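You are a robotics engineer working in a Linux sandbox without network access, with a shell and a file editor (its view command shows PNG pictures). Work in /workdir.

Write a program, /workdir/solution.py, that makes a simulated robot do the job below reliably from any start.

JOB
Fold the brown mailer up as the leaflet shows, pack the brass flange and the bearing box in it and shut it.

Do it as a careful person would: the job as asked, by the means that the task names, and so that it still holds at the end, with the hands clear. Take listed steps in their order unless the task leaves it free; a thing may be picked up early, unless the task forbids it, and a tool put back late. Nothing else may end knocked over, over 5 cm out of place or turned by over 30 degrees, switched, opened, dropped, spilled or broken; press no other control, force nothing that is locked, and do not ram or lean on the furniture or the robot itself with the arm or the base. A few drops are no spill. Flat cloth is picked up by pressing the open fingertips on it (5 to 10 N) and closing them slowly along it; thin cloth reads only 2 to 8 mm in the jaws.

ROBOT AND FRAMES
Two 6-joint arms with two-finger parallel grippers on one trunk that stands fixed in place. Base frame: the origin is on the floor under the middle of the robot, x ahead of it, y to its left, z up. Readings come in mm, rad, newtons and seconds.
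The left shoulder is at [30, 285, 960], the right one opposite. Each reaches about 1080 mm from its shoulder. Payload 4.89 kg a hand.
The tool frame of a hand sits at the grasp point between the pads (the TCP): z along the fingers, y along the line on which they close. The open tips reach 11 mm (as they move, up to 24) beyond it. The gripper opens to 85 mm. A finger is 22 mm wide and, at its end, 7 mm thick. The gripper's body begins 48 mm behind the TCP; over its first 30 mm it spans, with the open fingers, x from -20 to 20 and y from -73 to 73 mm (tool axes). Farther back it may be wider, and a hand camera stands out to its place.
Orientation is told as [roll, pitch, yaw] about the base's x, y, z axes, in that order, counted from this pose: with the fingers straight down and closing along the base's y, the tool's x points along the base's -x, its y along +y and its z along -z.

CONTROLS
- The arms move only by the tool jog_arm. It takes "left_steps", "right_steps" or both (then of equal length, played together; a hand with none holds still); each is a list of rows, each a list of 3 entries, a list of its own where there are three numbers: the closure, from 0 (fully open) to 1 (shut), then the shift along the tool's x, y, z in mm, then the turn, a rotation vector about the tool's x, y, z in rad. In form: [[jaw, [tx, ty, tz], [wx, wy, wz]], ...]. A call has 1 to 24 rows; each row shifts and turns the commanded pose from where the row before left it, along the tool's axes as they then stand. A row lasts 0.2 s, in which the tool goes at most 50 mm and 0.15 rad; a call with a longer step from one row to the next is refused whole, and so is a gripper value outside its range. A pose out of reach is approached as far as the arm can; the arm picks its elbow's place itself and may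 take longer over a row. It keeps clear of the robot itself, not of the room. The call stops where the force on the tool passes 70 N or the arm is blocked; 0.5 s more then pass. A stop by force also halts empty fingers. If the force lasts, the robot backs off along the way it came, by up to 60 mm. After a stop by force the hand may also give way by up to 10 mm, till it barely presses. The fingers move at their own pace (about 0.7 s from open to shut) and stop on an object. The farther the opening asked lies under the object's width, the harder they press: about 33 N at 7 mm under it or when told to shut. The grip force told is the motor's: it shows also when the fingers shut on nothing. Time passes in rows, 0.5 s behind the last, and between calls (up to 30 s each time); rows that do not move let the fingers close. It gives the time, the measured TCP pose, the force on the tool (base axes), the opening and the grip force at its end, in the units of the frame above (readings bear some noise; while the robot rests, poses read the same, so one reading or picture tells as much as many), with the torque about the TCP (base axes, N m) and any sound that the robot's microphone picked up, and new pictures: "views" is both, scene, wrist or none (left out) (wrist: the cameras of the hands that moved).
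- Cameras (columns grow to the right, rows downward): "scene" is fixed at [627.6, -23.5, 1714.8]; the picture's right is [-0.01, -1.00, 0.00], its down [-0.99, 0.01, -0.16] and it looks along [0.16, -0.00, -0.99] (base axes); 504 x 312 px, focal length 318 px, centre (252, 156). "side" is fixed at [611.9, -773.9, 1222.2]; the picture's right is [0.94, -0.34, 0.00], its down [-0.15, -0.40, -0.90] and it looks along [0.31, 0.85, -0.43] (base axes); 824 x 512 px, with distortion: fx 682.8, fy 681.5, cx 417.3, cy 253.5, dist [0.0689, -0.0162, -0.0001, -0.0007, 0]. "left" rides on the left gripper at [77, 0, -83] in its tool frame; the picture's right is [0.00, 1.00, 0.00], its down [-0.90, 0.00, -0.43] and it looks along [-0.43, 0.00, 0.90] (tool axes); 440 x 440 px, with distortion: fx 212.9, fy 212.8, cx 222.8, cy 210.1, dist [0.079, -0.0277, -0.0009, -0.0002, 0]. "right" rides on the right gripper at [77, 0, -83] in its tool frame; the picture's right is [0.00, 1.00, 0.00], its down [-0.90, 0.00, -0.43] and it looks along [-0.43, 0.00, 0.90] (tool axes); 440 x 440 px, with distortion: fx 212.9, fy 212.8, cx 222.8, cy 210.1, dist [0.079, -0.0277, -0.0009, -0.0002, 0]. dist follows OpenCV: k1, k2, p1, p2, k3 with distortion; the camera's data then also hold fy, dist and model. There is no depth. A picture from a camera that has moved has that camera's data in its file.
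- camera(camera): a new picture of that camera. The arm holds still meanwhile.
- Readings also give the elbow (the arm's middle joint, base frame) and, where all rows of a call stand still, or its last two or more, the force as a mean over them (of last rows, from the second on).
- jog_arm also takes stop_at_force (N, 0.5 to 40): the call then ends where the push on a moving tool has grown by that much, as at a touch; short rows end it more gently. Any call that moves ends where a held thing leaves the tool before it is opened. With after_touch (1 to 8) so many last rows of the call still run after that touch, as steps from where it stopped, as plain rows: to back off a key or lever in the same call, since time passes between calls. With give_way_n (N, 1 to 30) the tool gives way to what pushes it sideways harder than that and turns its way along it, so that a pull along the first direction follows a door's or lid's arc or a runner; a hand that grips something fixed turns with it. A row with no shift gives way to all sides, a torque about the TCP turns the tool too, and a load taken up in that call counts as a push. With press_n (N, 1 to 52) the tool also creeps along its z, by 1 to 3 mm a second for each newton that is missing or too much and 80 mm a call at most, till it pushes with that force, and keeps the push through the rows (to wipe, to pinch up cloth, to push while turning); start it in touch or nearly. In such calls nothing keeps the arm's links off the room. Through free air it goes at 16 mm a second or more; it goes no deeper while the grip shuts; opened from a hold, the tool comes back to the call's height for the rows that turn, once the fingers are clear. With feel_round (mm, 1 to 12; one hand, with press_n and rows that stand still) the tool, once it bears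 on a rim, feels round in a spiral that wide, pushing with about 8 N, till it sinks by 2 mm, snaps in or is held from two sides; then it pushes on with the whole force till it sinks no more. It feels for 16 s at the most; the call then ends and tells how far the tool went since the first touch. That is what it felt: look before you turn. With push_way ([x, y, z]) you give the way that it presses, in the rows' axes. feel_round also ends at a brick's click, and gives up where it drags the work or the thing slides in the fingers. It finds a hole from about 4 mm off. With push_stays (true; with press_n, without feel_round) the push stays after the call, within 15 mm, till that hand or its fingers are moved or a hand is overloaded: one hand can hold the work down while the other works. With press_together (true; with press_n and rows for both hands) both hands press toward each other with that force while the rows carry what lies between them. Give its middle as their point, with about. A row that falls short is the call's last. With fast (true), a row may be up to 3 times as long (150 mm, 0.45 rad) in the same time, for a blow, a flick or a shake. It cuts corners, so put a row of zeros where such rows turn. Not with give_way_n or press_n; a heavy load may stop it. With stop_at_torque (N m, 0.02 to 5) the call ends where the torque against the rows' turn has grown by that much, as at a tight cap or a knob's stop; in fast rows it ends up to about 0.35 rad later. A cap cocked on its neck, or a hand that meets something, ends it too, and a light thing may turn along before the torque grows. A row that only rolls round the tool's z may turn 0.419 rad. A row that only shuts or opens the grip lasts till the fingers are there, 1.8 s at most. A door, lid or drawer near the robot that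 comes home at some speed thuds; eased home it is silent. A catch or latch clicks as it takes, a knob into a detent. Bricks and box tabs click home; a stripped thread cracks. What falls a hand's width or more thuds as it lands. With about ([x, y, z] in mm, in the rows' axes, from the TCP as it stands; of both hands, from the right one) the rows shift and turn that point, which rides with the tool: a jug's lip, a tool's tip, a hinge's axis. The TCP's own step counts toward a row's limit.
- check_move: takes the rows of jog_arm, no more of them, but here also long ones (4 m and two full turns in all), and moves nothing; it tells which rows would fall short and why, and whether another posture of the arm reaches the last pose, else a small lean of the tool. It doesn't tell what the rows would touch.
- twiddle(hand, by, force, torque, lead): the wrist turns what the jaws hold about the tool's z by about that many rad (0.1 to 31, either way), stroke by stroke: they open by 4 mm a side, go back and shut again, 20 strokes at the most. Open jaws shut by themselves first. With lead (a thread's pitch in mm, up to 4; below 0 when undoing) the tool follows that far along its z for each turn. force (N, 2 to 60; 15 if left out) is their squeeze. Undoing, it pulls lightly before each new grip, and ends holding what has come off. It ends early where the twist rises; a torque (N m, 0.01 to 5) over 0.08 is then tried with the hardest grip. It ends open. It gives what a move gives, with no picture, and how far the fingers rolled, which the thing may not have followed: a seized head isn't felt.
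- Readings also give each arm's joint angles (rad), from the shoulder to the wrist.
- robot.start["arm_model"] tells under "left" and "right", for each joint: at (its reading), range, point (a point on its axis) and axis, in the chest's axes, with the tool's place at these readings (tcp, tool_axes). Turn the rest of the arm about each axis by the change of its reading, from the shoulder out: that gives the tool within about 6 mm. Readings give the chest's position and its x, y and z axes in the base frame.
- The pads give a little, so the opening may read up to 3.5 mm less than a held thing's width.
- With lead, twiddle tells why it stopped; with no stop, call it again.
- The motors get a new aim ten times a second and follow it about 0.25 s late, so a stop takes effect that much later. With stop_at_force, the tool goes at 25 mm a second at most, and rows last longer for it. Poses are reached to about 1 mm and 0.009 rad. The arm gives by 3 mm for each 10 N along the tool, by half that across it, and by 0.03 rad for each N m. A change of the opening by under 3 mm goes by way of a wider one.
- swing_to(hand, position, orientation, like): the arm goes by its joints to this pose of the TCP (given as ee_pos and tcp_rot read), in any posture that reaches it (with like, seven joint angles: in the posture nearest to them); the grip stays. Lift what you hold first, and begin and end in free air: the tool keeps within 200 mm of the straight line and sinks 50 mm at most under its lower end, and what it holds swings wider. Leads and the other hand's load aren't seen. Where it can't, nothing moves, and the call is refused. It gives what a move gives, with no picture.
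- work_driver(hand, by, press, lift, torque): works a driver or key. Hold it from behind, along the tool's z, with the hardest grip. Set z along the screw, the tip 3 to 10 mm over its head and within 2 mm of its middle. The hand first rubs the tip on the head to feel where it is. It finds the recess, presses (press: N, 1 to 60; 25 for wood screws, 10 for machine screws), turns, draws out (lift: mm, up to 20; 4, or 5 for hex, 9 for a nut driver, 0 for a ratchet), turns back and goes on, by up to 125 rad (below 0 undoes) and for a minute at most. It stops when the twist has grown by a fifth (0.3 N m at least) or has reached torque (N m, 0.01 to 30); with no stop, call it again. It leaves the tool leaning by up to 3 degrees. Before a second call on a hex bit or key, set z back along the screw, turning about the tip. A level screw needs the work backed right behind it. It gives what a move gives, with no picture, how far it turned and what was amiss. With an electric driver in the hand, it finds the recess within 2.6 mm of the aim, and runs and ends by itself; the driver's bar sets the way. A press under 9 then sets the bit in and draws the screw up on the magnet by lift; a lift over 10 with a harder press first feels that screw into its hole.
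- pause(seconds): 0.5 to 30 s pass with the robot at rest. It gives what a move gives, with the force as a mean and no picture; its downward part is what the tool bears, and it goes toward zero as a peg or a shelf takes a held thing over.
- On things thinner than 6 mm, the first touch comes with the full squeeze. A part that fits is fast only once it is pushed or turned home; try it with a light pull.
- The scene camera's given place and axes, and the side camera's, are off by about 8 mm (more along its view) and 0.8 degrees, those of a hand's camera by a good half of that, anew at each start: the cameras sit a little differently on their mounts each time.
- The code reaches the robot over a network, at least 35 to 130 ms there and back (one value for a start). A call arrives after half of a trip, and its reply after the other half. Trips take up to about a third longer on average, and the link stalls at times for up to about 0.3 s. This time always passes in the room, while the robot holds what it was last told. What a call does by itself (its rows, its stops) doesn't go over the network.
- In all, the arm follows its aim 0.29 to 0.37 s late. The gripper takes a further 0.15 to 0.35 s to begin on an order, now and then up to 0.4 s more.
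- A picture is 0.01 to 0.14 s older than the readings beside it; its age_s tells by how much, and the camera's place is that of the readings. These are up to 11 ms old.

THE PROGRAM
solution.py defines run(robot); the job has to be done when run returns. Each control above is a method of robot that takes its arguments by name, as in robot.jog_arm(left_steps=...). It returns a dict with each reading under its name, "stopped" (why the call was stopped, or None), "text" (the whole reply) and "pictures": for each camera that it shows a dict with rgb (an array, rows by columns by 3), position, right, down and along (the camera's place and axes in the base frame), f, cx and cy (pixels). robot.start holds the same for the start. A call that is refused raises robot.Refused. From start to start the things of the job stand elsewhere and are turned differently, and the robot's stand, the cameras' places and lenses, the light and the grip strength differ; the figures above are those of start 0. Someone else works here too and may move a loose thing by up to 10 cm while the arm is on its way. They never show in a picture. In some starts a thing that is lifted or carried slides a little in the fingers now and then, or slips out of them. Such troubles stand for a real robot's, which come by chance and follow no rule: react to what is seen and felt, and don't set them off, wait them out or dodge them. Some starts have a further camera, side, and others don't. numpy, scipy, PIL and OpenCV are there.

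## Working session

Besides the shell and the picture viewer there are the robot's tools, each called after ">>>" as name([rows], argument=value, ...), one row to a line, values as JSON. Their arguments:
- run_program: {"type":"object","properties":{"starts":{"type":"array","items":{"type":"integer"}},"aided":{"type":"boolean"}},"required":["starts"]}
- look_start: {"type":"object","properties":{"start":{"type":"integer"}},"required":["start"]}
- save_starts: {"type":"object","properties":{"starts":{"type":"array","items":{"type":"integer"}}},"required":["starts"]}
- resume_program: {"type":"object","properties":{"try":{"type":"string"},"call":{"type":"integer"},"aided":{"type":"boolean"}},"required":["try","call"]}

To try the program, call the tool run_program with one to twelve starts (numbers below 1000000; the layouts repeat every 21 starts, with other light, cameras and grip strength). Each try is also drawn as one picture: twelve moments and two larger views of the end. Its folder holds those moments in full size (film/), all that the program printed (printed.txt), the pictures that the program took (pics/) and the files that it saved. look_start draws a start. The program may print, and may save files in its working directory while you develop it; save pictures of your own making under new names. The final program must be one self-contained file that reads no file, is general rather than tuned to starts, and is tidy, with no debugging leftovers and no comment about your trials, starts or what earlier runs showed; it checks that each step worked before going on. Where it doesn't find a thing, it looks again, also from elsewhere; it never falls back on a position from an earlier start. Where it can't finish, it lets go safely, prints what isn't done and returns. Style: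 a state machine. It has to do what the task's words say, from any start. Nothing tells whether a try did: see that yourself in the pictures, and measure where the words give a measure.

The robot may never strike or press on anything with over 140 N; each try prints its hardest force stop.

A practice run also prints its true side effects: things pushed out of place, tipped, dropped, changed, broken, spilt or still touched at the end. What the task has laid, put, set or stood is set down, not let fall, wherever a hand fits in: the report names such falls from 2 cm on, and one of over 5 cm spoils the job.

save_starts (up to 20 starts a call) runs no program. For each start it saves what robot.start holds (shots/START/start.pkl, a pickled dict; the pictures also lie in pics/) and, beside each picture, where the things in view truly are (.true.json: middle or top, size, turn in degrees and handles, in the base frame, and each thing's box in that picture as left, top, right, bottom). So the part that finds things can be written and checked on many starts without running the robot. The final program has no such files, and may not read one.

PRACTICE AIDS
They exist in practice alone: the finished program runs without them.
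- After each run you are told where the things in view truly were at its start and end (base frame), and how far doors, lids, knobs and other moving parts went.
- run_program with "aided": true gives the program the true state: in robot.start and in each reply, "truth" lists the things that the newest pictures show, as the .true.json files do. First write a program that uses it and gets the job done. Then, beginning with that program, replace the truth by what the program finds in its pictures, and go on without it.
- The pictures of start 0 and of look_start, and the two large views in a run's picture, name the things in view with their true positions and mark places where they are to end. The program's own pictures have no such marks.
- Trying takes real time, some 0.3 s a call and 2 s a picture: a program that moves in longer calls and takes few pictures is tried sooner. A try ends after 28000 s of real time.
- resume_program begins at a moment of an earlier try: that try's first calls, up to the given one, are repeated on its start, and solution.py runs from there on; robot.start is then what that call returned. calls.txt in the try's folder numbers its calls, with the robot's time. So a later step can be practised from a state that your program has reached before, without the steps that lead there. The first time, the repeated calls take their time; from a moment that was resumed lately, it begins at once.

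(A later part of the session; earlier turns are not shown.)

```bash
cd /workdir && cat dev/p3_steps.py
```

```text
# ---------------------------------------------------------------- touching the mailer

TIP_HULL = np.array([(sx * x, sy * y, z) for sx in (-1, 1) for sy in (-1, 1)
                     for x, y, z in ((7, 7, 0), (10, 8, -1.2), (11, 13, -6))], float)


def touching(box, point, outward, z, x):
    """The shut fingertip laid against the face of a panel whose middle plane passes through point."""
    stand_off = CARD / 2 + np.max(TIP_HULL @ axes(z, x).T @ -outward)
    return box.pose(point + stand_off * outward, z, x)


def on_wall(box, wall, angle, x, r, z, cam):
    """The fingertip on the outside of the front or back wall, r from its crease, when it stands at this angle."""
    along, outward = vec(0, wall * cos(angle), sin(angle)), vec(0, wall * sin(angle), -cos(angle))
    return touching(box, vec(x, wall * HINGE_Y, HINGE_Z) + r * along, outward, z, cam)


def sweep(first, last, pitch=8):
    return np.linspace(first, last, int(abs(last - first) / pitch) + 2)


def hold_down(arms, hand, box, spot, z, cam, way):
    """Presses the card on the table with the shut fingertip, which comes by the points in way. Returns the way."""
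    way = [box.pose(p, z, cam) for p in way] + [raised(touching(box, vec(*spot, HINGE_Z), UP, z, cam), 8)]
    arms.set_out(hand, way[0])
    arms.go(hand, *way)
    arms.go(hand, backed(raised(way[-1], -18), -2), step=5, rest=1)
    if arms.force(hand)[2] < 8:
        raise Trouble('the holding finger does not bear on the card')
    arms.go(hand, shifted(arms.aim[hand], 0.2 * arms.force(hand) * (1, 1, 0)), rest=1)
    return way


def hold_floor(arms, box, end):
    """Holds the mailer down with the hand that is not at this end."""
    return hold_down(arms, box.hand_at(-end, 0, 0), box, (-27 * end, 4), (end * sin(8), sin(8), -1),
                     (-end * cos(50), -sin(50), 0), [(-70 * end, -40, 170), (-34 * end, -4, 70)])


def release(arms, hand, way):
    arms.go(hand, way[-1], step=7)
    arms.go(hand, *way[::-1])


def dive_under(arms, hand, beside, under):
    """Lowers the fingertip past the table's edge beside a panel, and brings it under the panel."""
    arms.go(hand, raised(beside, 52))
    if arms.go(hand, beside, step=5, stop_at_force=12):
        raise Trouble('the finger met the table')
    arms.go(hand, under, step=20)


def move_mailer(arms, box, goal):
    """Pinches the front wall from above and slides the mailer to the goal."""
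    hand = box.hand_at(0, -1, 0) if abs(box.Q[0, 0]) > 0.5 else 'right'
    cam = (-SIDE[hand], 0, 0)

    def grip(frame, gap, lift=0):
        return opened(frame.pose((0, -HINGE_Y, 28 + lift), -UP, cam), gap)
    arms.set_out(hand, grip(box, 40, 130))
    arms.go(hand, grip(box, 40), step=25)
    arms.grip(hand, 0)
    if not 1.5 < arms.gap(hand) < 6:
        raise Trouble('the front wall is not in the jaws')
    spin = wrap(goal.yaw - box.yaw)
    way = [Frame(*(box.origin + (goal.origin - box.origin) * k)[:2], box.yaw + spin * k) for k in np.linspace(0, 1, 16)]
    arms.go(hand, *[grip(frame, 0, 2) for frame in way], grip(goal, 0), rest=1)
    arms.grip(hand, 28)
    arms.go(hand, grip(goal, 28, 130), step=30)
    arms.stand_by(hand)


# ---------------------------------------------------------------- dragging the flat blank

def find_press_spots():
    """Points of the blank that lie well away from its edges and creases, where a fingertip would catch."""
    grid = [(x, y) for x in range(-210, 211, 10) for y in range(-115, 270, 10)]
    return np.array([(x, y, 0) for panel in PANELS.values() for x, y in grid
                     if cv2.pointPolygonTest(panel.corners[:, :2].astype(np.float32), (x, y), True) >= 19], float)


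PRESS_SPOTS = find_press_spots()
DRAG_LEAN = {h: vec(0.3, -0.2 * SIDE[h], -1) for h in HANDS}


def plan_drag(box, shift, spin, edge):
    """Two fingertip paths, as far apart as can be, that shift and turn the blank so. They overshoot, as fingers slip."""
    tips = np.stack([box.point(*MIDDLE) + shift * (0.5 + k / 0.82)
                     + (PRESS_SPOTS - MIDDLE) @ turn(UP, box.yaw + spin * (0.5 + k / 0.82)).T
                     for k in np.linspace(-0.5, 0.5, 7)], 1)
    on_table = (tips[..., 0] > edge + 20).all(1)
    left, right = (tips[on_table & in_reach(h, tips + 80 * UP, DRAG_LEAN[h], 30).all(1)] for h in HANDS)
    if not len(left) or not len(right):
        return 0, None
    between = left[:, None, [0, -1]] - right[None, :, [0, -1]]
    span = np.linalg.norm(between[:, :, 0], axis=-1)
    span[(between[..., 1] < np.maximum(130, 0.9 * np.abs(between[..., 0]))).any(-1)] = 0
    i, j = np.unravel_index(np.argmax(span), span.shape)
    return span[i, j], {'left': left[i], 'right': right[j]}


def drag_blank(arms, box, goal, edge):
    """One stroke of two fingertips pressed on the blank, toward the goal. Returns where the blank should then be."""
    spin, target = wrap(goal.yaw - box.yaw), goal.point(*MIDDLE)
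    if abs(spin) > 12:
        target[0] = edge + 105
    shift = target - box.point(*MIDDLE)
    shift *= 90 / max(np.linalg.norm(shift), 90)
    spin = float(np.clip(spin, -46, 46))
    for share, least_span in ((1, 260), (0.6, 240), (0.3, 200), (0, 130)):
        span, path = plan_drag(box, shift, spin * share, edge)
        if span >= least_span:
            break
    else:
        raise Trouble('the blank is out of reach')

    def both(points, **options):
        return arms.move({h: [tip_pose(path[h][k] + height * UP, axes(DRAG_LEAN[h], (-1, 0, 0))) for k, height in points]
                          for h in HANDS}, **options)
    both([(0, 80), (0, 30)])
    caught = both([(0, 0.5)], step=5, stop_at_force=25) or both([(k, 0.5) for k in range(1, 7)], step=20, stop_at_force=25)
    arms.move({h: [raised(arms.aim[h], 16), raised(arms.aim[h], 80)] for h in HANDS})
    if caught:
        return box
    turned = box.changed(by=(0, 0, spin * share))
    return turned.changed(by=box.point(*MIDDLE) + shift - turned.point(*MIDDLE))


# ---------------------------------------------------------------- walls and ears
# A crease keeps about 0.6 of its bend, so each panel is bent well past upright and held there.

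def raise_wall(arms, box, wall):
    """Folds up the front or back wall, whose near end lies beyond the table's edge."""
    end = -1 if box.Q[0, 0] > 0 else 1
    worker, holder = box.hand_at(0, wall, 0), box.hand_at(0, -wall, 0)
    z, cam = (-0.15 * end, -wall * sin(48), -cos(48)), (end, 0, 0)
    slant = (0, sin(50), -cos(50))
    if wall > 0:
        hold = hold_down(arms, holder, box, (-5 * end, -26), slant, cam, [(-5 * end, -110, 100), (-5 * end, -45, 30)])
        length, x, lift_at, r = 216, 60 * end, 196, 46
    else:
        hold = hold_down(arms, holder, box, (-35 * end, 24), (0, sin(14), -cos(14)), (0, -1, 0),
                         [(230 * end, 150, 170), (230 * end, -20, 130), (-35 * end, -10, 90), (-35 * end, 18, 30)])
        length, x, lift_at, r = WALL_HEIGHT, 64 * end, 44, 44

    def arc(first, last, r, x):
        return [on_wall(box, wall, angle, x, r, z, cam) for angle in sweep(first, last)]
    beside, under = (box.pose((x, wall * (HINGE_Y + length + y), -36), z, cam) for y in (18, -15))
    arms.set_out(worker, raised(beside, 180))
    dive_under(arms, worker, beside, under)
    arms.go(worker, *arc(0, 88, lift_at, x), *arc(90, 90, r, x), step=20)
    first = 90
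    if wall > 0:
        # The lid comes down where the holding finger is, so that finger moves to the far front ear half way.
        first = 45
        arms.go(worker, *arc(90, 128, r, x), *arc(128, first, r, x), *arc(first, first, r, -62 * end))
        x = -62 * end
        release(arms, holder, hold)
        hold = hold_down(arms, holder, box, (-104 * end, -94), slant, cam, [(-104 * end, -140, 70)])
    arms.go(worker, *arc(first, 163, r, x), rest=2)
    arms.pause(6)
    back = arc(163, 75, r, x)
    arms.go(worker, *back, backed(back[-1], 30), raised(backed(back[-1], 130), 20), step=25)
    release(arms, holder, hold)
    arms.stand_by(worker, holder)


def fold_ears(arms, box, end):
    """Folds in the two ears at one end."""
    worker, holder = box.hand_at(end, 0, 0), box.hand_at(-end, 0, 0)
    hold = hold_floor(arms, box, end)
    z, cam = (-end * sin(58), 0, -cos(58)), (0, -1, 0)
    for wall, first in (1, -34), (-1, -42):
        def at(angle):
            r = np.interp(angle, (50, 100), (38, 31))        # far out at first, to pass the lid's wing
            along, outward = vec(end * cos(angle), -wall * sin(angle), 0), vec(end * sin(angle), wall * cos(angle), 0)
            return touching(box, vec(end * EAR_X, wall * (HINGE_Y + 2), 22) + r * along, outward, z, cam)
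        outside = shifted(at(first), box.Q @ vec(end * 55, wall * 5, 8))
        if wall > 0:
            arms.set_out(worker, raised(backed(outside, 40), 110))
        arms.go(worker, backed(outside, 30), outside, at(first), step=30)
        arms.go(worker, *[at(angle) for angle in sweep(-30, 146, 13)], rest=2)
        arms.pause(5)
        if np.linalg.norm(arms.force(worker)) < 0.35:
            raise Trouble('no ear bears on the finger')
        arms.go(worker, *[at(angle) for angle in sweep(146, 65, 17)], backed(at(65), 75), step=30)
    arms.go(worker, raised(arms.aim[worker], 100))
    release(arms, holder, hold)
    arms.stand_by(worker, holder)


def true_up_walls(arms, box, end):
    """Pushes the front and back walls upright: leaning out, they lift the ears into the side wall's way."""
    worker = box.hand_at(end, 0, 0)
    for wall in (-1, 1):
        def at(angle):
            return on_wall(box, wall, angle, 70 * end, 36, (-end * sin(55), -0.35 * wall, -cos(55)), (0, -1, 0))
        if wall < 0:
            arms.set_out(worker, raised(backed(at(62), 120), 60))
        arms.go(worker, backed(at(62), 110), at(62), step=30)
        arms.go(worker, at(80), at(88), at(94), step=6, rest=2)
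        arms.go(worker, at(65), step=10)
        arms.go(worker, backed(at(65), 110), step=30)


def fold_side(arms, box, end, true_up):
    """Raises the side wall at one end and rolls its inner half over, till its tabs are in their slots."""
    worker, holder = box.hand_at(end, 0, 0), box.hand_at(-end, 0, 0)
    hold = hold_floor(arms, box, end)
    z, cam = (-end * sin(48), 0.15, -cos(48)), (0, -1, 0)

    def at(angle, r, y=-37):
        along, outward = vec(end * cos(angle), 0, sin(angle)), vec(end * sin(angle), 0, -cos(angle))
        return touching(box, vec(end * SIDE_X, y, HINGE_Z) + r * along, outward, z, cam)

    def astride(tilt, x, height, gap):
        """The open jaws over the wall, the outer fingertip at (x, height)."""
        inward = vec(-end * cos(tilt), 0, sin(tilt))
        return box.pose(vec(end * x, -3, height) + inward * gap / 2, (-end * sin(tilt), 0.08, -cos(tilt)), cam, gap)

    def on_top(height):
        return box.pose((end * EAR_X, 0, height), (0, 0.08, -1), cam)
    beside, under = (box.pose((end * x, -37, -36), z, cam) for x in (232, 197))
    if true_up:
        true_up_walls(arms, box, end)
        arms.go(worker, raised(beside, 130))
    else:
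        arms.set_out(worker, raised(beside, 180))
    dive_under(arms, worker, beside, under)
    arms.go(worker, *[at(angle, 105 - angle / 6) for angle in range(0, 61, 10)], at(72, 88, -18), at(72, 78, -3), step=20)
    arms.grip(worker, 52)
    roll = (60, 104, 54), (60, 90, 52), (45, 90, 48), (30, 90, 42), (18, 90, 35), (8, 90, 28)
    arms.go(worker, *[astride(*point, 52) for point in roll], step=10, twist=0.08)
    for point in (6, 90, 22, 40), (3, 90, 14, 28), (0, 91, 11, 28):
        arms.go(worker, astride(*point), step=10, twist=0.08, rest=2)
    for x, height, gap in (81, 12, 18), (EAR_X, 14, 4), (EAR_X, 11, 9), (EAR_X, 9, 12):
        arms.go(worker, astride(0, x + gap / 2, height, gap), step=10, twist=0.08, rest=4)
    arms.go(worker, astride(0, 98, 12, 26), rest=2)
    arms.go(worker, astride(0, 98, 80, 26), step=25)
    arms.go(worker, on_top(80), rest=2)
    arms.go(worker, on_top(67), on_top(51), step=5, rest=2)
    arms.go(worker, on_top(70), step=7)
    arms.go(worker, on_top(170))
    release(arms, holder, hold)
    arms.stand_by(worker, holder)


# ---------------------------------------------------------------- carrying the items

Grip = namedtuple('Grip', 'open shut width height pitches')
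GRIPS = {BEARING_BOX: Grip(80, 45, 56, 6.5, (15, 22, 30)),        # by its sides
         FLANGE: Grip(50, 22, 32, 9.5, (4, 7, 10))}               # by its hub, the fingertips on the disc
CARRY = 36                                                        # height of the fingertips over the table


class Load:
    """One item in one hand. The jaws close along the X of the frames given, and the fingers lean toward their Y.

    For the pick-up they lean away from the shoulder, or toward the mailer if the item lies close beside it.
    """

    def __init__(self, arms, hand, item, place, box):
        self.arms, self.hand, self.item, self.grip = arms, hand, item, GRIPS[item]
        lean = box.origin - place.origin
        if np.linalg.norm(lean) > 180:
            lean = place.origin - shoulder(hand)
        yaw = math.degrees(math.atan2(lean[1], lean[0])) - 90
        self.place = Frame(*place.origin[:2], yaw + (wrap(place.yaw - yaw, 90) if item is BEARING_BOX else 0))
        for pitch in self.grip.pitches:
            self.z = vec(0, sin(pitch), -cos(pitch))
            if in_reach(hand, self.place.point(0, 0, 70), self.place.Q @ self.z):
                return
        raise Trouble(f'the {item.name} is out of reach')

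    def at(self, frame, x, y, height, gap=None):
        pose = frame.pose((x, y, height), self.z, (0, -1, 0), self.grip.width)
        return opened(pose, self.grip.shut if gap is None else gap)

    def check(self):
        if abs(self.arms.gap(self.hand) - self.grip.width) > 5:
            raise Trouble(f'the {self.item.name} is not in the jaws')

    def over(self, height, back=0):
        return self.at(self.place, 0, -back, height, self.grip.open)

    def pick_up(self):
        self.arms.go(self.hand, self.over(60), step=30)
        touched = self.arms.go(self.hand, self.over(self.grip.height - 5 * (self.item is FLANGE)), step=4, stop_at_force=5)
        if touched and self.arms.aim[self.hand].p[2] > self.over(self.grip.height + 3).p[2]:
            raise Trouble(f'a finger came down on the {self.item.name}')
        self.arms.go(self.hand, self.over(self.grip.height))
        self.arms.grip(self.hand, self.grip.shut, 3)
        self.check()
        self.carry(self.at(self.place, 0, 0, CARRY), step=15)

    def carry(self, *poses, step=30):
        self.arms.go(self.hand, *poses, step=step, twist=0.1, loaded=True)
        self.check()

    def set_down(self, frame, x, y, floor):
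        height = self.grip.height + floor
        self.carry(self.at(frame, x, y, height + 14), step=20)
        if not self.arms.go(self.hand, self.at(frame, x, y, height - 7), step=3, stop_at_force=4, loaded=True):
            raise Trouble(f'nothing bears the {self.item.name}')
        self.arms.grip(self.hand, self.grip.width + 7, 3)
        self.arms.go(self.hand, self.at(frame, x, y, 70, self.grip.width + 7), step=20)


def leave_box(arms, hand, box):
    """Draws a hand up out of the box, clear of the upright lid."""
    up = shifted(arms.aim[hand], box.Q @ vec(0, -35, 60))
    arms.go(hand, up, shifted(up, box.Q @ vec(-90 * SIDE[hand], -60, 60)), step=30)
    arms.stand_by(hand)


def push_along(arms, hand, box, item, place, goal_x):
    """Slides an item along the box's floor with the shut fingertip."""
    x, y, _ = place
    way = np.sign(goal_x - x)
    reach = 9 + item.width / 2

    def at(x, height, y=min(y, 6)):
        return box.pose((x, y, height), (0, sin(15), -cos(15)), (0, -1, 0))
    first = x - way * (reach + 7)
    arms.set_out(hand, at(-90 * SIDE[hand], 190, -95))
    arms.go(hand, at(first, 130, -35), at(first, 70), at(first, 34), step=30)
    if arms.go(hand, at(first, 9), step=5, stop_at_force=6):
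        raise Trouble(f'there is no room beside the {item.name}')
    arms.go(hand, at(goal_x - way * reach, 9), step=5)
    arms.go(hand, at(goal_x - way * (reach + 6), 9), at(goal_x - way * (reach + 6), 70), step=20)
    leave_box(arms, hand, box)


# ---------------------------------------------------------------- the lid

class Lid:
    """The lid's plane at an angle from the box's Y: s runs from its crease to the tuck, n toward its inside."""

    def __init__(self, box, angle=None):
        wall = box.folds['wall', 1]
        self.angle = wall + box.folds['lid'] if angle is None else angle
        self.hinge = vec(0, HINGE_Y + WALL_HEIGHT * cos(wall), HINGE_Z + WALL_HEIGHT * sin(wall))
        self.s, self.n = vec(0, cos(self.angle), sin(self.angle)), vec(0, -sin(self.angle), cos(self.angle))

    def point(self, x, s, n=0.0):
        return self.hinge + vec(x, 0, 0) + s * self.s + n * self.n


def fold_wings(arms, box):
    """Folds both wings at once, so that the forces on the lid cancel: turns them in a pinch, then squeezes them flat."""
    lid = Lid(box)
    ends = {box.hand_at(end, 0, 0): end for end in (-1, 1)}

    def both(make, *points, **options):
        arms.move({h: [make(end, *point) for point in points] for h, end in ends.items()}, **options)

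    def pinch(end, fold, gap, back=0):
        out = vec(end * cos(fold), 0, 0) + sin(fold) * lid.n
        pose = box.pose(lid.point(end * WING_X, 56) + 20 * out, -cos(40) * lid.s - sin(40) * out, out)
        return opened(backed(pose, back), gap)

    def astride(end, x, gap, behind=4.5):
        tip = lid.point(end * x, 40 + 0.4 * x, gap / 2 - behind)
        return box.pose(tip, -cos(55) * lid.s - vec(end * sin(55), 0, 0), (end, 0, 0), gap)
    for hand, end in ends.items():
        arms.set_out(hand, pinch(end, box.folds['wing', end], 30, 110))
    arms.move({h: [pinch(end, box.folds['wing', end], 30)] for h, end in ends.items()}, step=25)
    arms.move({h: [opened(arms.aim[h], 0)] for h in HANDS}, rest=2)
    if not all(1.5 < arms.gap(h) < 6 for h in HANDS):
        raise Trouble('a wing is not in the jaws')
    both(pinch, *[(fold, 0) for fold in sweep(max(box.folds['wing', end] for end in (-1, 1)), 92)], rest=2)
    both(pinch, (80, 0), (70, 0), (60, 0), (60, 24), rest=2)
    both(pinch, (60, 24, 80), step=25)
    both(astride, (165, 30))
    both(astride, (125, 30), (55, 30), step=12, rest=1)
    for point in (52, 22, 3), (52, 15, 3), (52, 10.5, 1.5), (52, 30):
        both(astride, point, rest=3)
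    both(astride, (120, 30), (170, 30), step=15)
    arms.stand_by(*HANDS)


def brace_back_wall(arms, box):
    """Sets the left fingertip behind the back wall, so that the mailer cannot slide away. Returns its way."""
    z = (sin(58) * cos(22), -sin(58) * sin(22), -cos(58))
    stop, behind = (on_wall(box, 1, box.folds['wall', 1] - slack, -30, 50, z, (0, -1, 0)) for slack in (0, 11))
    way = [backed(behind, 130), behind, stop]
    arms.set_out('left', way[0])
    arms.go('left', behind, step=30)
    arms.go('left', stop, step=5)
    return way


def crease_lid(arms, box):
    """Pinches the tuck and bends its crease, then the lid's. A push along the lid keeps the mailer on the table."""
    def pinch(angle, fold, gap=0, back=0, push=0):
        lid = Lid(box, angle)
        out = cos(fold) * lid.s + sin(fold) * lid.n
        z = -cos(lean) * out - vec(sin(lean), 0, 0)
        return opened(box.pose(lid.point(0, LID_LENGTH - push) + (14 + lean / 10 + back) * out, z, (1, 0, 0)), gap)
    angle, fold = Lid(box).angle, box.folds['tuck']
    for lean in 0, 10, 20, 30:
        above = pinch(angle, fold, 34, 56)
        if in_reach('right', backed(above, -tip_length(0)).p, above.R[:, 2], 15):
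            break
    arms.go('right', raised(arms.aim['right'], 60))
    arms.set_out('right', above)
    arms.go('right', pinch(angle, fold, 34), step=20)
    arms.grip('right', 0)
    if not 1.5 < arms.gap('right') < 6:
        raise Trouble('the tuck is not in the jaws')
    arms.go('right', *[pinch(angle + (86 - angle) * k, fold + (96 - fold) * k, push=2.5) for k in np.linspace(0, 1, 14)], rest=2)
    arms.go('right', *[pinch(angle, 182 - angle, push=2) for angle in sweep(92, 128, 7)], rest=2)
    arms.go('right', *[pinch(angle, 53) for angle in (121, 114, 108)], pinch(108, 53, 24), rest=2)
    arms.go('right', pinch(108, 53, 24, 60), step=20)


def shut_lid(arms, box, angle):
    """Takes lid and tuck between the open jaws, leads the tuck in behind the front wall and presses the lid home."""
    def on_lid(angle, below, gap, lean=None, clear=0):
        """The far fingertip on the lid, this far below the tuck's crease; the fingers lean so from the lid."""
        lid = Lid(box, angle)
        lean = angle - 90 if lean is None else lean
        across = cos(lean) * lid.n + sin(lean) * lid.s
        tip = lid.point(0, LID_LENGTH - below, -CARD / 2 - clear) + across * gap / 2
        return box.pose(tip, sin(lean) * lid.n - cos(lean) * lid.s, (1, 0, 0), gap)

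    def astride(angle, below, fold, along):
        """Also the near fingertip on the tuck, this far along it."""
        ds = below + along * cos(fold) + CARD / 2 * sin(fold)
        dn = along * sin(fold) + CARD / 2 * (1 - cos(fold))
        return on_lid(angle, below, math.hypot(ds, dn), math.degrees(math.atan2(ds, dn)))
    first = on_lid(angle - 4, 16, 78, 1.25 * (angle - 96), clear=4)
    arms.go('right', raised(first, 70))
    arms.go('right', first, step=20)
    arms.go('right', *[on_lid(a, 16, 78, 1.25 * (a - 90)) for a in sweep(angle, 140)], step=15, rest=1)
    arms.go('right', on_lid(140, 16, 56, 62), step=4, rest=2)
    for point in (20, 60, 42), (22, 80, 39), (24, 96, 36), (26, 110, 32):
        arms.go('right', astride(140, *point), step=6, twist=0.06, rest=1)
        if np.linalg.norm(arms.force('right')) > 14:
            raise Trouble('the lid is caught in the jaws')
    down = [astride(*point)._replace(jaw=arms.aim['right'].jaw)
            for point in ((146, 27, 110, 31.2), (151, 29, 110, 29.5), (158, 31, 108, 26))]
    arms.go('right', *down, step=5, twist=0.06, rest=1)
    if np.linalg.norm(arms.force('right')) > 14:
        raise Trouble('the tuck or a wing bears on a wall')
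    arms.go('right', on_lid(159, 28, 44, 56), on_lid(160, 16, 50), step=8, twist=0.06, rest=2)
    arms.go('right', *[on_lid(a, 16, 50) for a in (165, 170, 176)], step=8)
    arms.go('right', on_lid(180, 16, 50), on_lid(184, 16, 50), step=3)
    arms.pause(5)
    arms.go('right', raised(arms.aim['right'], 15), step=3)
    arms.go('right', raised(arms.aim['right'], 100))
    arms.stand_by('right')
```

```bash
cd /workdir && cat dev/p4_job.py
```

```text
# ---------------------------------------------------------------- the job

BACK, FRONT = ('wall', 1), ('wall', -1)
ENDS = (1, -1)
WINGS = tuple(('wing', end) for end in ENDS)
MOST_VISITS, MOST_TROUBLES = 20, 6       # for each state


def wall_folds(wall):
    """A raised wall; the side walls bend its ears back a little while it is overfolded."""
    return {('wall', wall): 86.0} | {('ear', wall, end): -15.0 + 4 * wall for end in ENDS}


def side_folds(end):
    return {(part, end): 90.0 for part in ('outer', 'top', 'inner')}


class Job:
    """The state machine. Each state is a method that does a step, checks it and returns the next state's name."""

    def __init__(self, robot):
        self.arms = Arms(robot)
        self.eyes = Eyes(self.arms)
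        self.box, self.views = None, []      # the mailer as last seen, and the pictures that showed it
        self.bare_views = []                 # pictures of the table before anything was moved
        self.edge = None                     # base x of the table's front edge
        self.work = None                     # where the mailer lies while its front and back walls are raised,
        self.at_edge = None                  # while its sides are folded,
        self.on_table = None                 # and while it is packed and shut
        self.load = None                     # the item in a hand
        self.done = set()

    def run(self, state='survey'):
        visits, troubles = Counter(), Counter()
        while state:
            visits[state] += 1
            if visits[state] > MOST_VISITS or troubles[state] >= MOST_TROUBLES:
                print(f'Not finished: gave up at "{state}"; this step and those after it are not done.')
                return
            try:
                state = getattr(self, state)()
            except Trouble as trouble:
                print(f'{state}: {trouble}')
                troubles[state] += 1
                if not self.draw_back():
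                    print(f'Not finished: the hands could not be drawn back at "{state}".')
                    return
        print('The mailer is folded, packed and shut.')

    def draw_back(self):
        """Sets down what is held, lets go of the card and takes both hands out the way they point."""
        arms = self.arms
        self.views = []
        try:
            for hand in sorted(HANDS, key=lambda h: arms.force(h)[2]):
                arms.aim[hand] = arms.measured(hand)._replace(jaw=arms.aim[hand].jaw)
                if np.linalg.norm(arms.aim[hand].p - standby(hand).p) < 20:
                    continue
                if self.load and self.load.hand == hand and arms.gap(hand) > self.load.grip.shut + 4:
                    arms.go(hand, raised(arms.aim[hand], TABLE + 20 - arms.aim[hand].p[2]), step=5, stop_at_force=5)
                if arms.gap(hand) > 1:
                    arms.grip(hand, arms.gap(hand) + 12)
                arms.go(hand, backed(arms.aim[hand], 90 if arms.aim[hand].p[2] < 950 else 0), step=15)
                arms.go(hand, raised(arms.aim[hand], max(0, 1000 - arms.aim[hand].p[2])), step=30)
                arms.stand_by(hand)
        except Trouble:
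            return False
        self.load = None
        return True

    # ------------------------------------------------------------ looking

    def look(self, expected=None, free=()):
        """Finds the mailer, as expected or else as it was, and measures the folds in free."""
        expected = expected or self.box
        flat = expected.folds[BACK] < 20
        for attempt in range(2):
            self.views = self.eyes.from_both_sides(expected.point(*(MIDDLE if flat else (0, 0, 50))))
            fits = [self.fit(shape, free) for shape in (expected, self.box)]
            box, support = fits[0] if fits[0][1] > fits[1][1] - 0.03 else fits[1]
            if support > 0.6:
                self.box = box
                if not flat:
                    self.arms.move({h: [standby(h)] for h in HANDS})
                return box
            expected = search_mailer(self.eyes.overhead(), expected, (200, 250), range(-60, 61, 5))
        raise Trouble('the mailer is not to be seen as it should be')

    def fit(self, shape, free):
        shape = search_mailer(self.views, shape, (130, 130), range(-32, 33, 4))
        shape, _ = fit_mailer(self.views, shape, reaches=(10, 6))
        for name in free:
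            shape = likeliest(self.views, [shape] + [shape.changed({name: fold}) for fold in range(-20, 131, 10)])
        return fit_mailer(self.views, shape, free)

    def seen(self, *free):
        """The mailer as the last step's check showed it; it is looked at anew if that step went wrong."""
        return self.box if self.views else self.look(free=free)

    def locate(self, item):
        """Where an item lies on the table: from above, else through the hand cameras."""
        table = (self.edge + 220, 50), (250, 600)
        place = find_item(self.eyes.overhead(), item, *table)
        for y in (-250, 250, 0):
            if place is None:
                hand = 'right' if y < 0 else 'left'
                self.arms.swing(hand, look_pose(vec(self.edge + 170, y, TABLE), (0.4, 0, -1), distance=400))
                place = find_item([self.eyes.take(hand)], item, *table)
                self.arms.stand_by(hand)
        if place is None:
            raise Trouble(f'the {item.name} is not to be seen')
        return place

    def take(self, item, place):
        """Looks at the item from near and from right over it, and picks it up."""
        hand = 'left' if place.origin[1] > self.box.origin[1] else 'right'
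        pose = opened(look_pose(place.origin, (0.4, -0.25 * SIDE[hand], -1), distance=220), GRIPS[item].open)
        self.arms.set_out(hand, raised(pose, 40))
        load = None
        for _ in range(4):
            self.arms.go(hand, pose, step=30)
            last, place = place, find_item([self.eyes.take(hand)], item, place.origin[:2], (140, 140))
            if place is None:
                raise Trouble(f'the {item.name} is no longer there')
            settled = load and np.linalg.norm(place.origin - last.origin) < 8
            load = Load(self.arms, hand, item, place, self.box)
            if settled:
                self.load = load
                load.pick_up()
                return load
            pose = load.over(80, 25)
        raise Trouble(f'the {item.name} does not lie still')

    def lies_at(self, goal, slack=1):
        box = self.seen()
        return np.all(np.abs([*(box.origin - goal.origin)[:2], wrap(box.yaw - goal.yaw)]) < slack * vec(5, 25, 2.5))

    def bring_to(self, goal, state, then):
        if self.lies_at(goal):
            return then
        move_mailer(self.arms, self.box, goal)
        self.look(Mailer(*goal.origin[:2], goal.yaw, self.box.folds), (BACK,))
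        return state

    # ------------------------------------------------------------ states

    def survey(self):
        """Finds the blank and the table's edge, and calibrates the cameras on the blank."""
        self.arms.move({h: [opened(raised(self.arms.aim[h], 20), 0)] for h in HANDS})
        self.arms.stand_by(*HANDS)
        views = self.eyes.overhead()
        box, support = fit_mailer(views, search_mailer(views, Mailer(800, 50, 0), (300, 450), range(0, 360, 5)))
        close = self.eyes.from_both_sides(box.point(*MIDDLE) if support > 0.5 else vec(800, 50, TABLE),
                                          ((-65, 300), (65, 300), (0, 350)))
        box, _ = fit_mailer(close, search_mailer(close, box, (200, 200), range(0, 360, 5)))
        box, _ = fit_mailer(close, box, calibrate=True)
        self.box, support = fit_mailer(close + views, box, calibrate=True, reaches=(16, 12, 8, 5, 3, 3))
        if support < 0.7:
            raise Trouble('the flat blank is not to be seen')
        self.edge = find_table_edge(views, 620, 170)
        self.views = self.eyes.from_both_sides(vec(self.edge + 110, 30, TABLE))
        self.edge = find_table_edge(self.views, self.edge, 15)
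        self.bare_views = views + close + self.views
        yaw = 0 if abs(self.box.yaw) <= 90 else 180
        self.work = Frame(self.edge + 32, np.clip(self.box.point(*MIDDLE)[1], -20, 40) - MIDDLE[1] * cos(yaw), yaw)
        self.at_edge, self.on_table = Frame(self.edge + 12, 0, -90), Frame(self.edge + 58, -30, -90)
        return 'clear_table'

    def leeway(self, points):
        """How far these points are outside what the blank and the hands will sweep over."""
        first, last = self.box.point(*MIDDLE), self.work.point(*MIDDLE)
        turning = vec(self.edge + 105, last[1], TABLE)
        track = np.concatenate([np.linspace(first, turning, 6), [last, self.at_edge.origin]])
        return np.linalg.norm(np.asarray(points)[..., None, :2] - track[:, :2], axis=-1).min(-1) - BLANK_RADIUS - 50

    def clear_table(self):
        """Sets an item aside if it lies where the blank will be turned."""
        for item in (FLANGE, BEARING_BOX):
            place = self.locate(item)
            if self.leeway(place.origin) > 0:
                continue
            plan = Plan((self.edge + 180, 50), (200, 600), 5, 0)
            room = cv2.distanceTransform(find_bare_table(self.bare_views, plan), cv2.DIST_L2, 5) * plan.cell
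            hand = 'left' if place.origin[1] > self.box.origin[1] else 'right'
            lack = (np.maximum(0, 15 - self.leeway(plan.points)) + np.maximum(0, 70 - room)
                    + np.maximum(0, self.edge + 80 - plan.points[..., 0]))
            cost = 10 * lack + np.linalg.norm(plan.points - place.origin, axis=-1)
            cost[(room < 40) | ~in_reach(hand, plan.points + 60 * UP, -UP, 15)] = np.inf
            if not np.isfinite(cost.min()):
                raise Trouble(f'there is no room to set the {item.name} aside')
            spot = plan.points.reshape(-1, 3)[np.argmin(cost)]
            if np.linalg.norm(spot - place.origin) < 12:
                continue
            load = self.take(item, place)
            spot = Frame(*spot[:2], load.place.yaw)
            load.carry(load.at(spot, 0, 0, CARRY))
            load.set_down(spot, 0, 0, 0)
            self.load, self.views = None, []
            self.arms.stand_by(load.hand)
            return 'clear_table'
        self.views = []
        return 'drag'

    def drag(self):
        if self.lies_at(self.work):
            self.arms.stand_by(*HANDS)
            return 'back_wall'
        self.look(drag_blank(self.arms, self.box, self.work, self.edge))
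        return 'drag'

    def back_wall(self):
        box = self.seen(BACK, 'lid')
        if box.folds[BACK] < 10 and not self.lies_at(self.work, 2):
            return 'drag'
        raise_wall(self.arms, box, 1)
        if self.look(box.changed(wall_folds(1)), (BACK, 'lid')).folds[BACK] < 72:
            raise Trouble('the back wall does not stand')
        return 'front_wall'

    def front_wall(self):
        box = self.seen(FRONT)
        raise_wall(self.arms, box, -1)
        if self.look(box.changed(wall_folds(-1)), (FRONT, BACK)).folds[FRONT] < 72:
            raise Trouble('the front wall does not stand')
        return 'turn_round'

    def turn_round(self):
        return self.bring_to(self.at_edge, 'turn_round', 'ears')

    def ears(self):
        end = next((end for end in ENDS if ('ears', end) not in self.done), None)
        if end is None:
            return 'sides'
        if not self.lies_at(self.at_edge, 2.5):
            return 'turn_round'
        fold_ears(self.arms, self.box, end)
        self.look(self.box.changed({('ear', wall, end): 82 for wall in (-1, 1)}), (BACK,))
        self.done.add(('ears', end))
        return 'ears'

    def sides(self):
        end = next((end for end in ENDS if ('side', end) not in self.done), None)
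        if end is None:
            return 'move_in'
        if not self.lies_at(self.at_edge, 2.5):
            return 'turn_round'
        clicks = self.arms.clicks
        fold_side(self.arms, self.box, end, true_up=end == ENDS[0])
        box = self.look(self.box.changed(side_folds(end) | {BACK: 86, FRONT: 87}), (BACK, ('outer', end)))
        if box.folds['outer', end] < 80:
            raise Trouble('the side wall has sprung back')
        if self.arms.clicks < clicks + 2 and ('pressed', end) not in self.done:
            self.done.add(('pressed', end))
            raise Trouble('the tabs were not heard to click home')
        self.done.add(('side', end))
        return 'sides'

    def move_in(self):
        return self.bring_to(self.on_table, 'move_in', 'pack')

    def pack(self):
        """The bearing box is set down near the middle and pushed to the left; the flange goes beside it."""
        box = self.seen(BACK, 'lid', *WINGS)
        if not self.lies_at(self.on_table, 2.5):
            return 'move_in'
        for item, drop_x, goal_x in (BEARING_BOX, -10, -35), (FLANGE, 27, 27):
            place = find_item(self.views, item, box.origin[:2], (60, 85), CARD)
            if place is None:
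                self.put_in(item, drop_x)
            elif (goal_x - box.local(place.origin)[0]) * np.sign(goal_x) > 5:
                push_along(self.arms, 'left', box, item, box.local(place.origin), goal_x)
            else:
                continue
            self.look(free=(BACK, 'lid', *WINGS))
            return 'pack'
        return 'wings'

    def put_in(self, item, x):
        """Carries the item low over the table, round the lid's wing, and lifts it only over the side wall."""
        box = self.box
        load = self.take(item, self.locate(item))
        at_x, at_y, _ = box.local(load.place.origin)
        end, y = -SIDE[load.hand], 3
        if end * at_x < 215:
            load.carry(load.at(Frame(*box.point(215 * end, at_y, 0)[:2], load.place.yaw), 0, 0, CARRY))
        load.carry(*[load.at(box, *point) for point in (
            (215 * end, -5, CARRY), (175 * end, -5, CARRY), (150 * end, -5, 86), (x, -5, 86), (x, y, 60))])
        load.set_down(box, x, y, CARD)
        self.load = None
        leave_box(self.arms, load.hand, box)

    def wings(self):
        box = self.seen(BACK, 'lid', *WINGS)
        if not self.lies_at(self.on_table, 2.5):
            return 'move_in'
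        fold_wings(self.arms, box)
        box = self.look(box.changed(dict.fromkeys(WINGS, 95)), (BACK, 'lid', *WINGS))
        if min(box.folds[wing] for wing in WINGS) < 75:
            raise Trouble('a wing does not stay folded')
        return 'lid'

    def lid(self):
        box = self.seen(BACK, 'lid', 'tuck')
        way = brace_back_wall(self.arms, box)
        if box.folds['lid'] < 15:
            crease_lid(self.arms, box)
        shut_lid(self.arms, box, float(np.clip(Lid(box).angle, 104, 140)))
        self.arms.go('left', *way[::-1], step=20)
        self.arms.stand_by('left')
        box = self.look(box.changed({BACK: 90, 'lid': 90, 'tuck': 90}), ('lid', 'tuck'))
        if box.folds['lid'] < 80:
            raise Trouble('the lid does not stay shut')
        return None


def run(robot):
    Job(robot).run()
```

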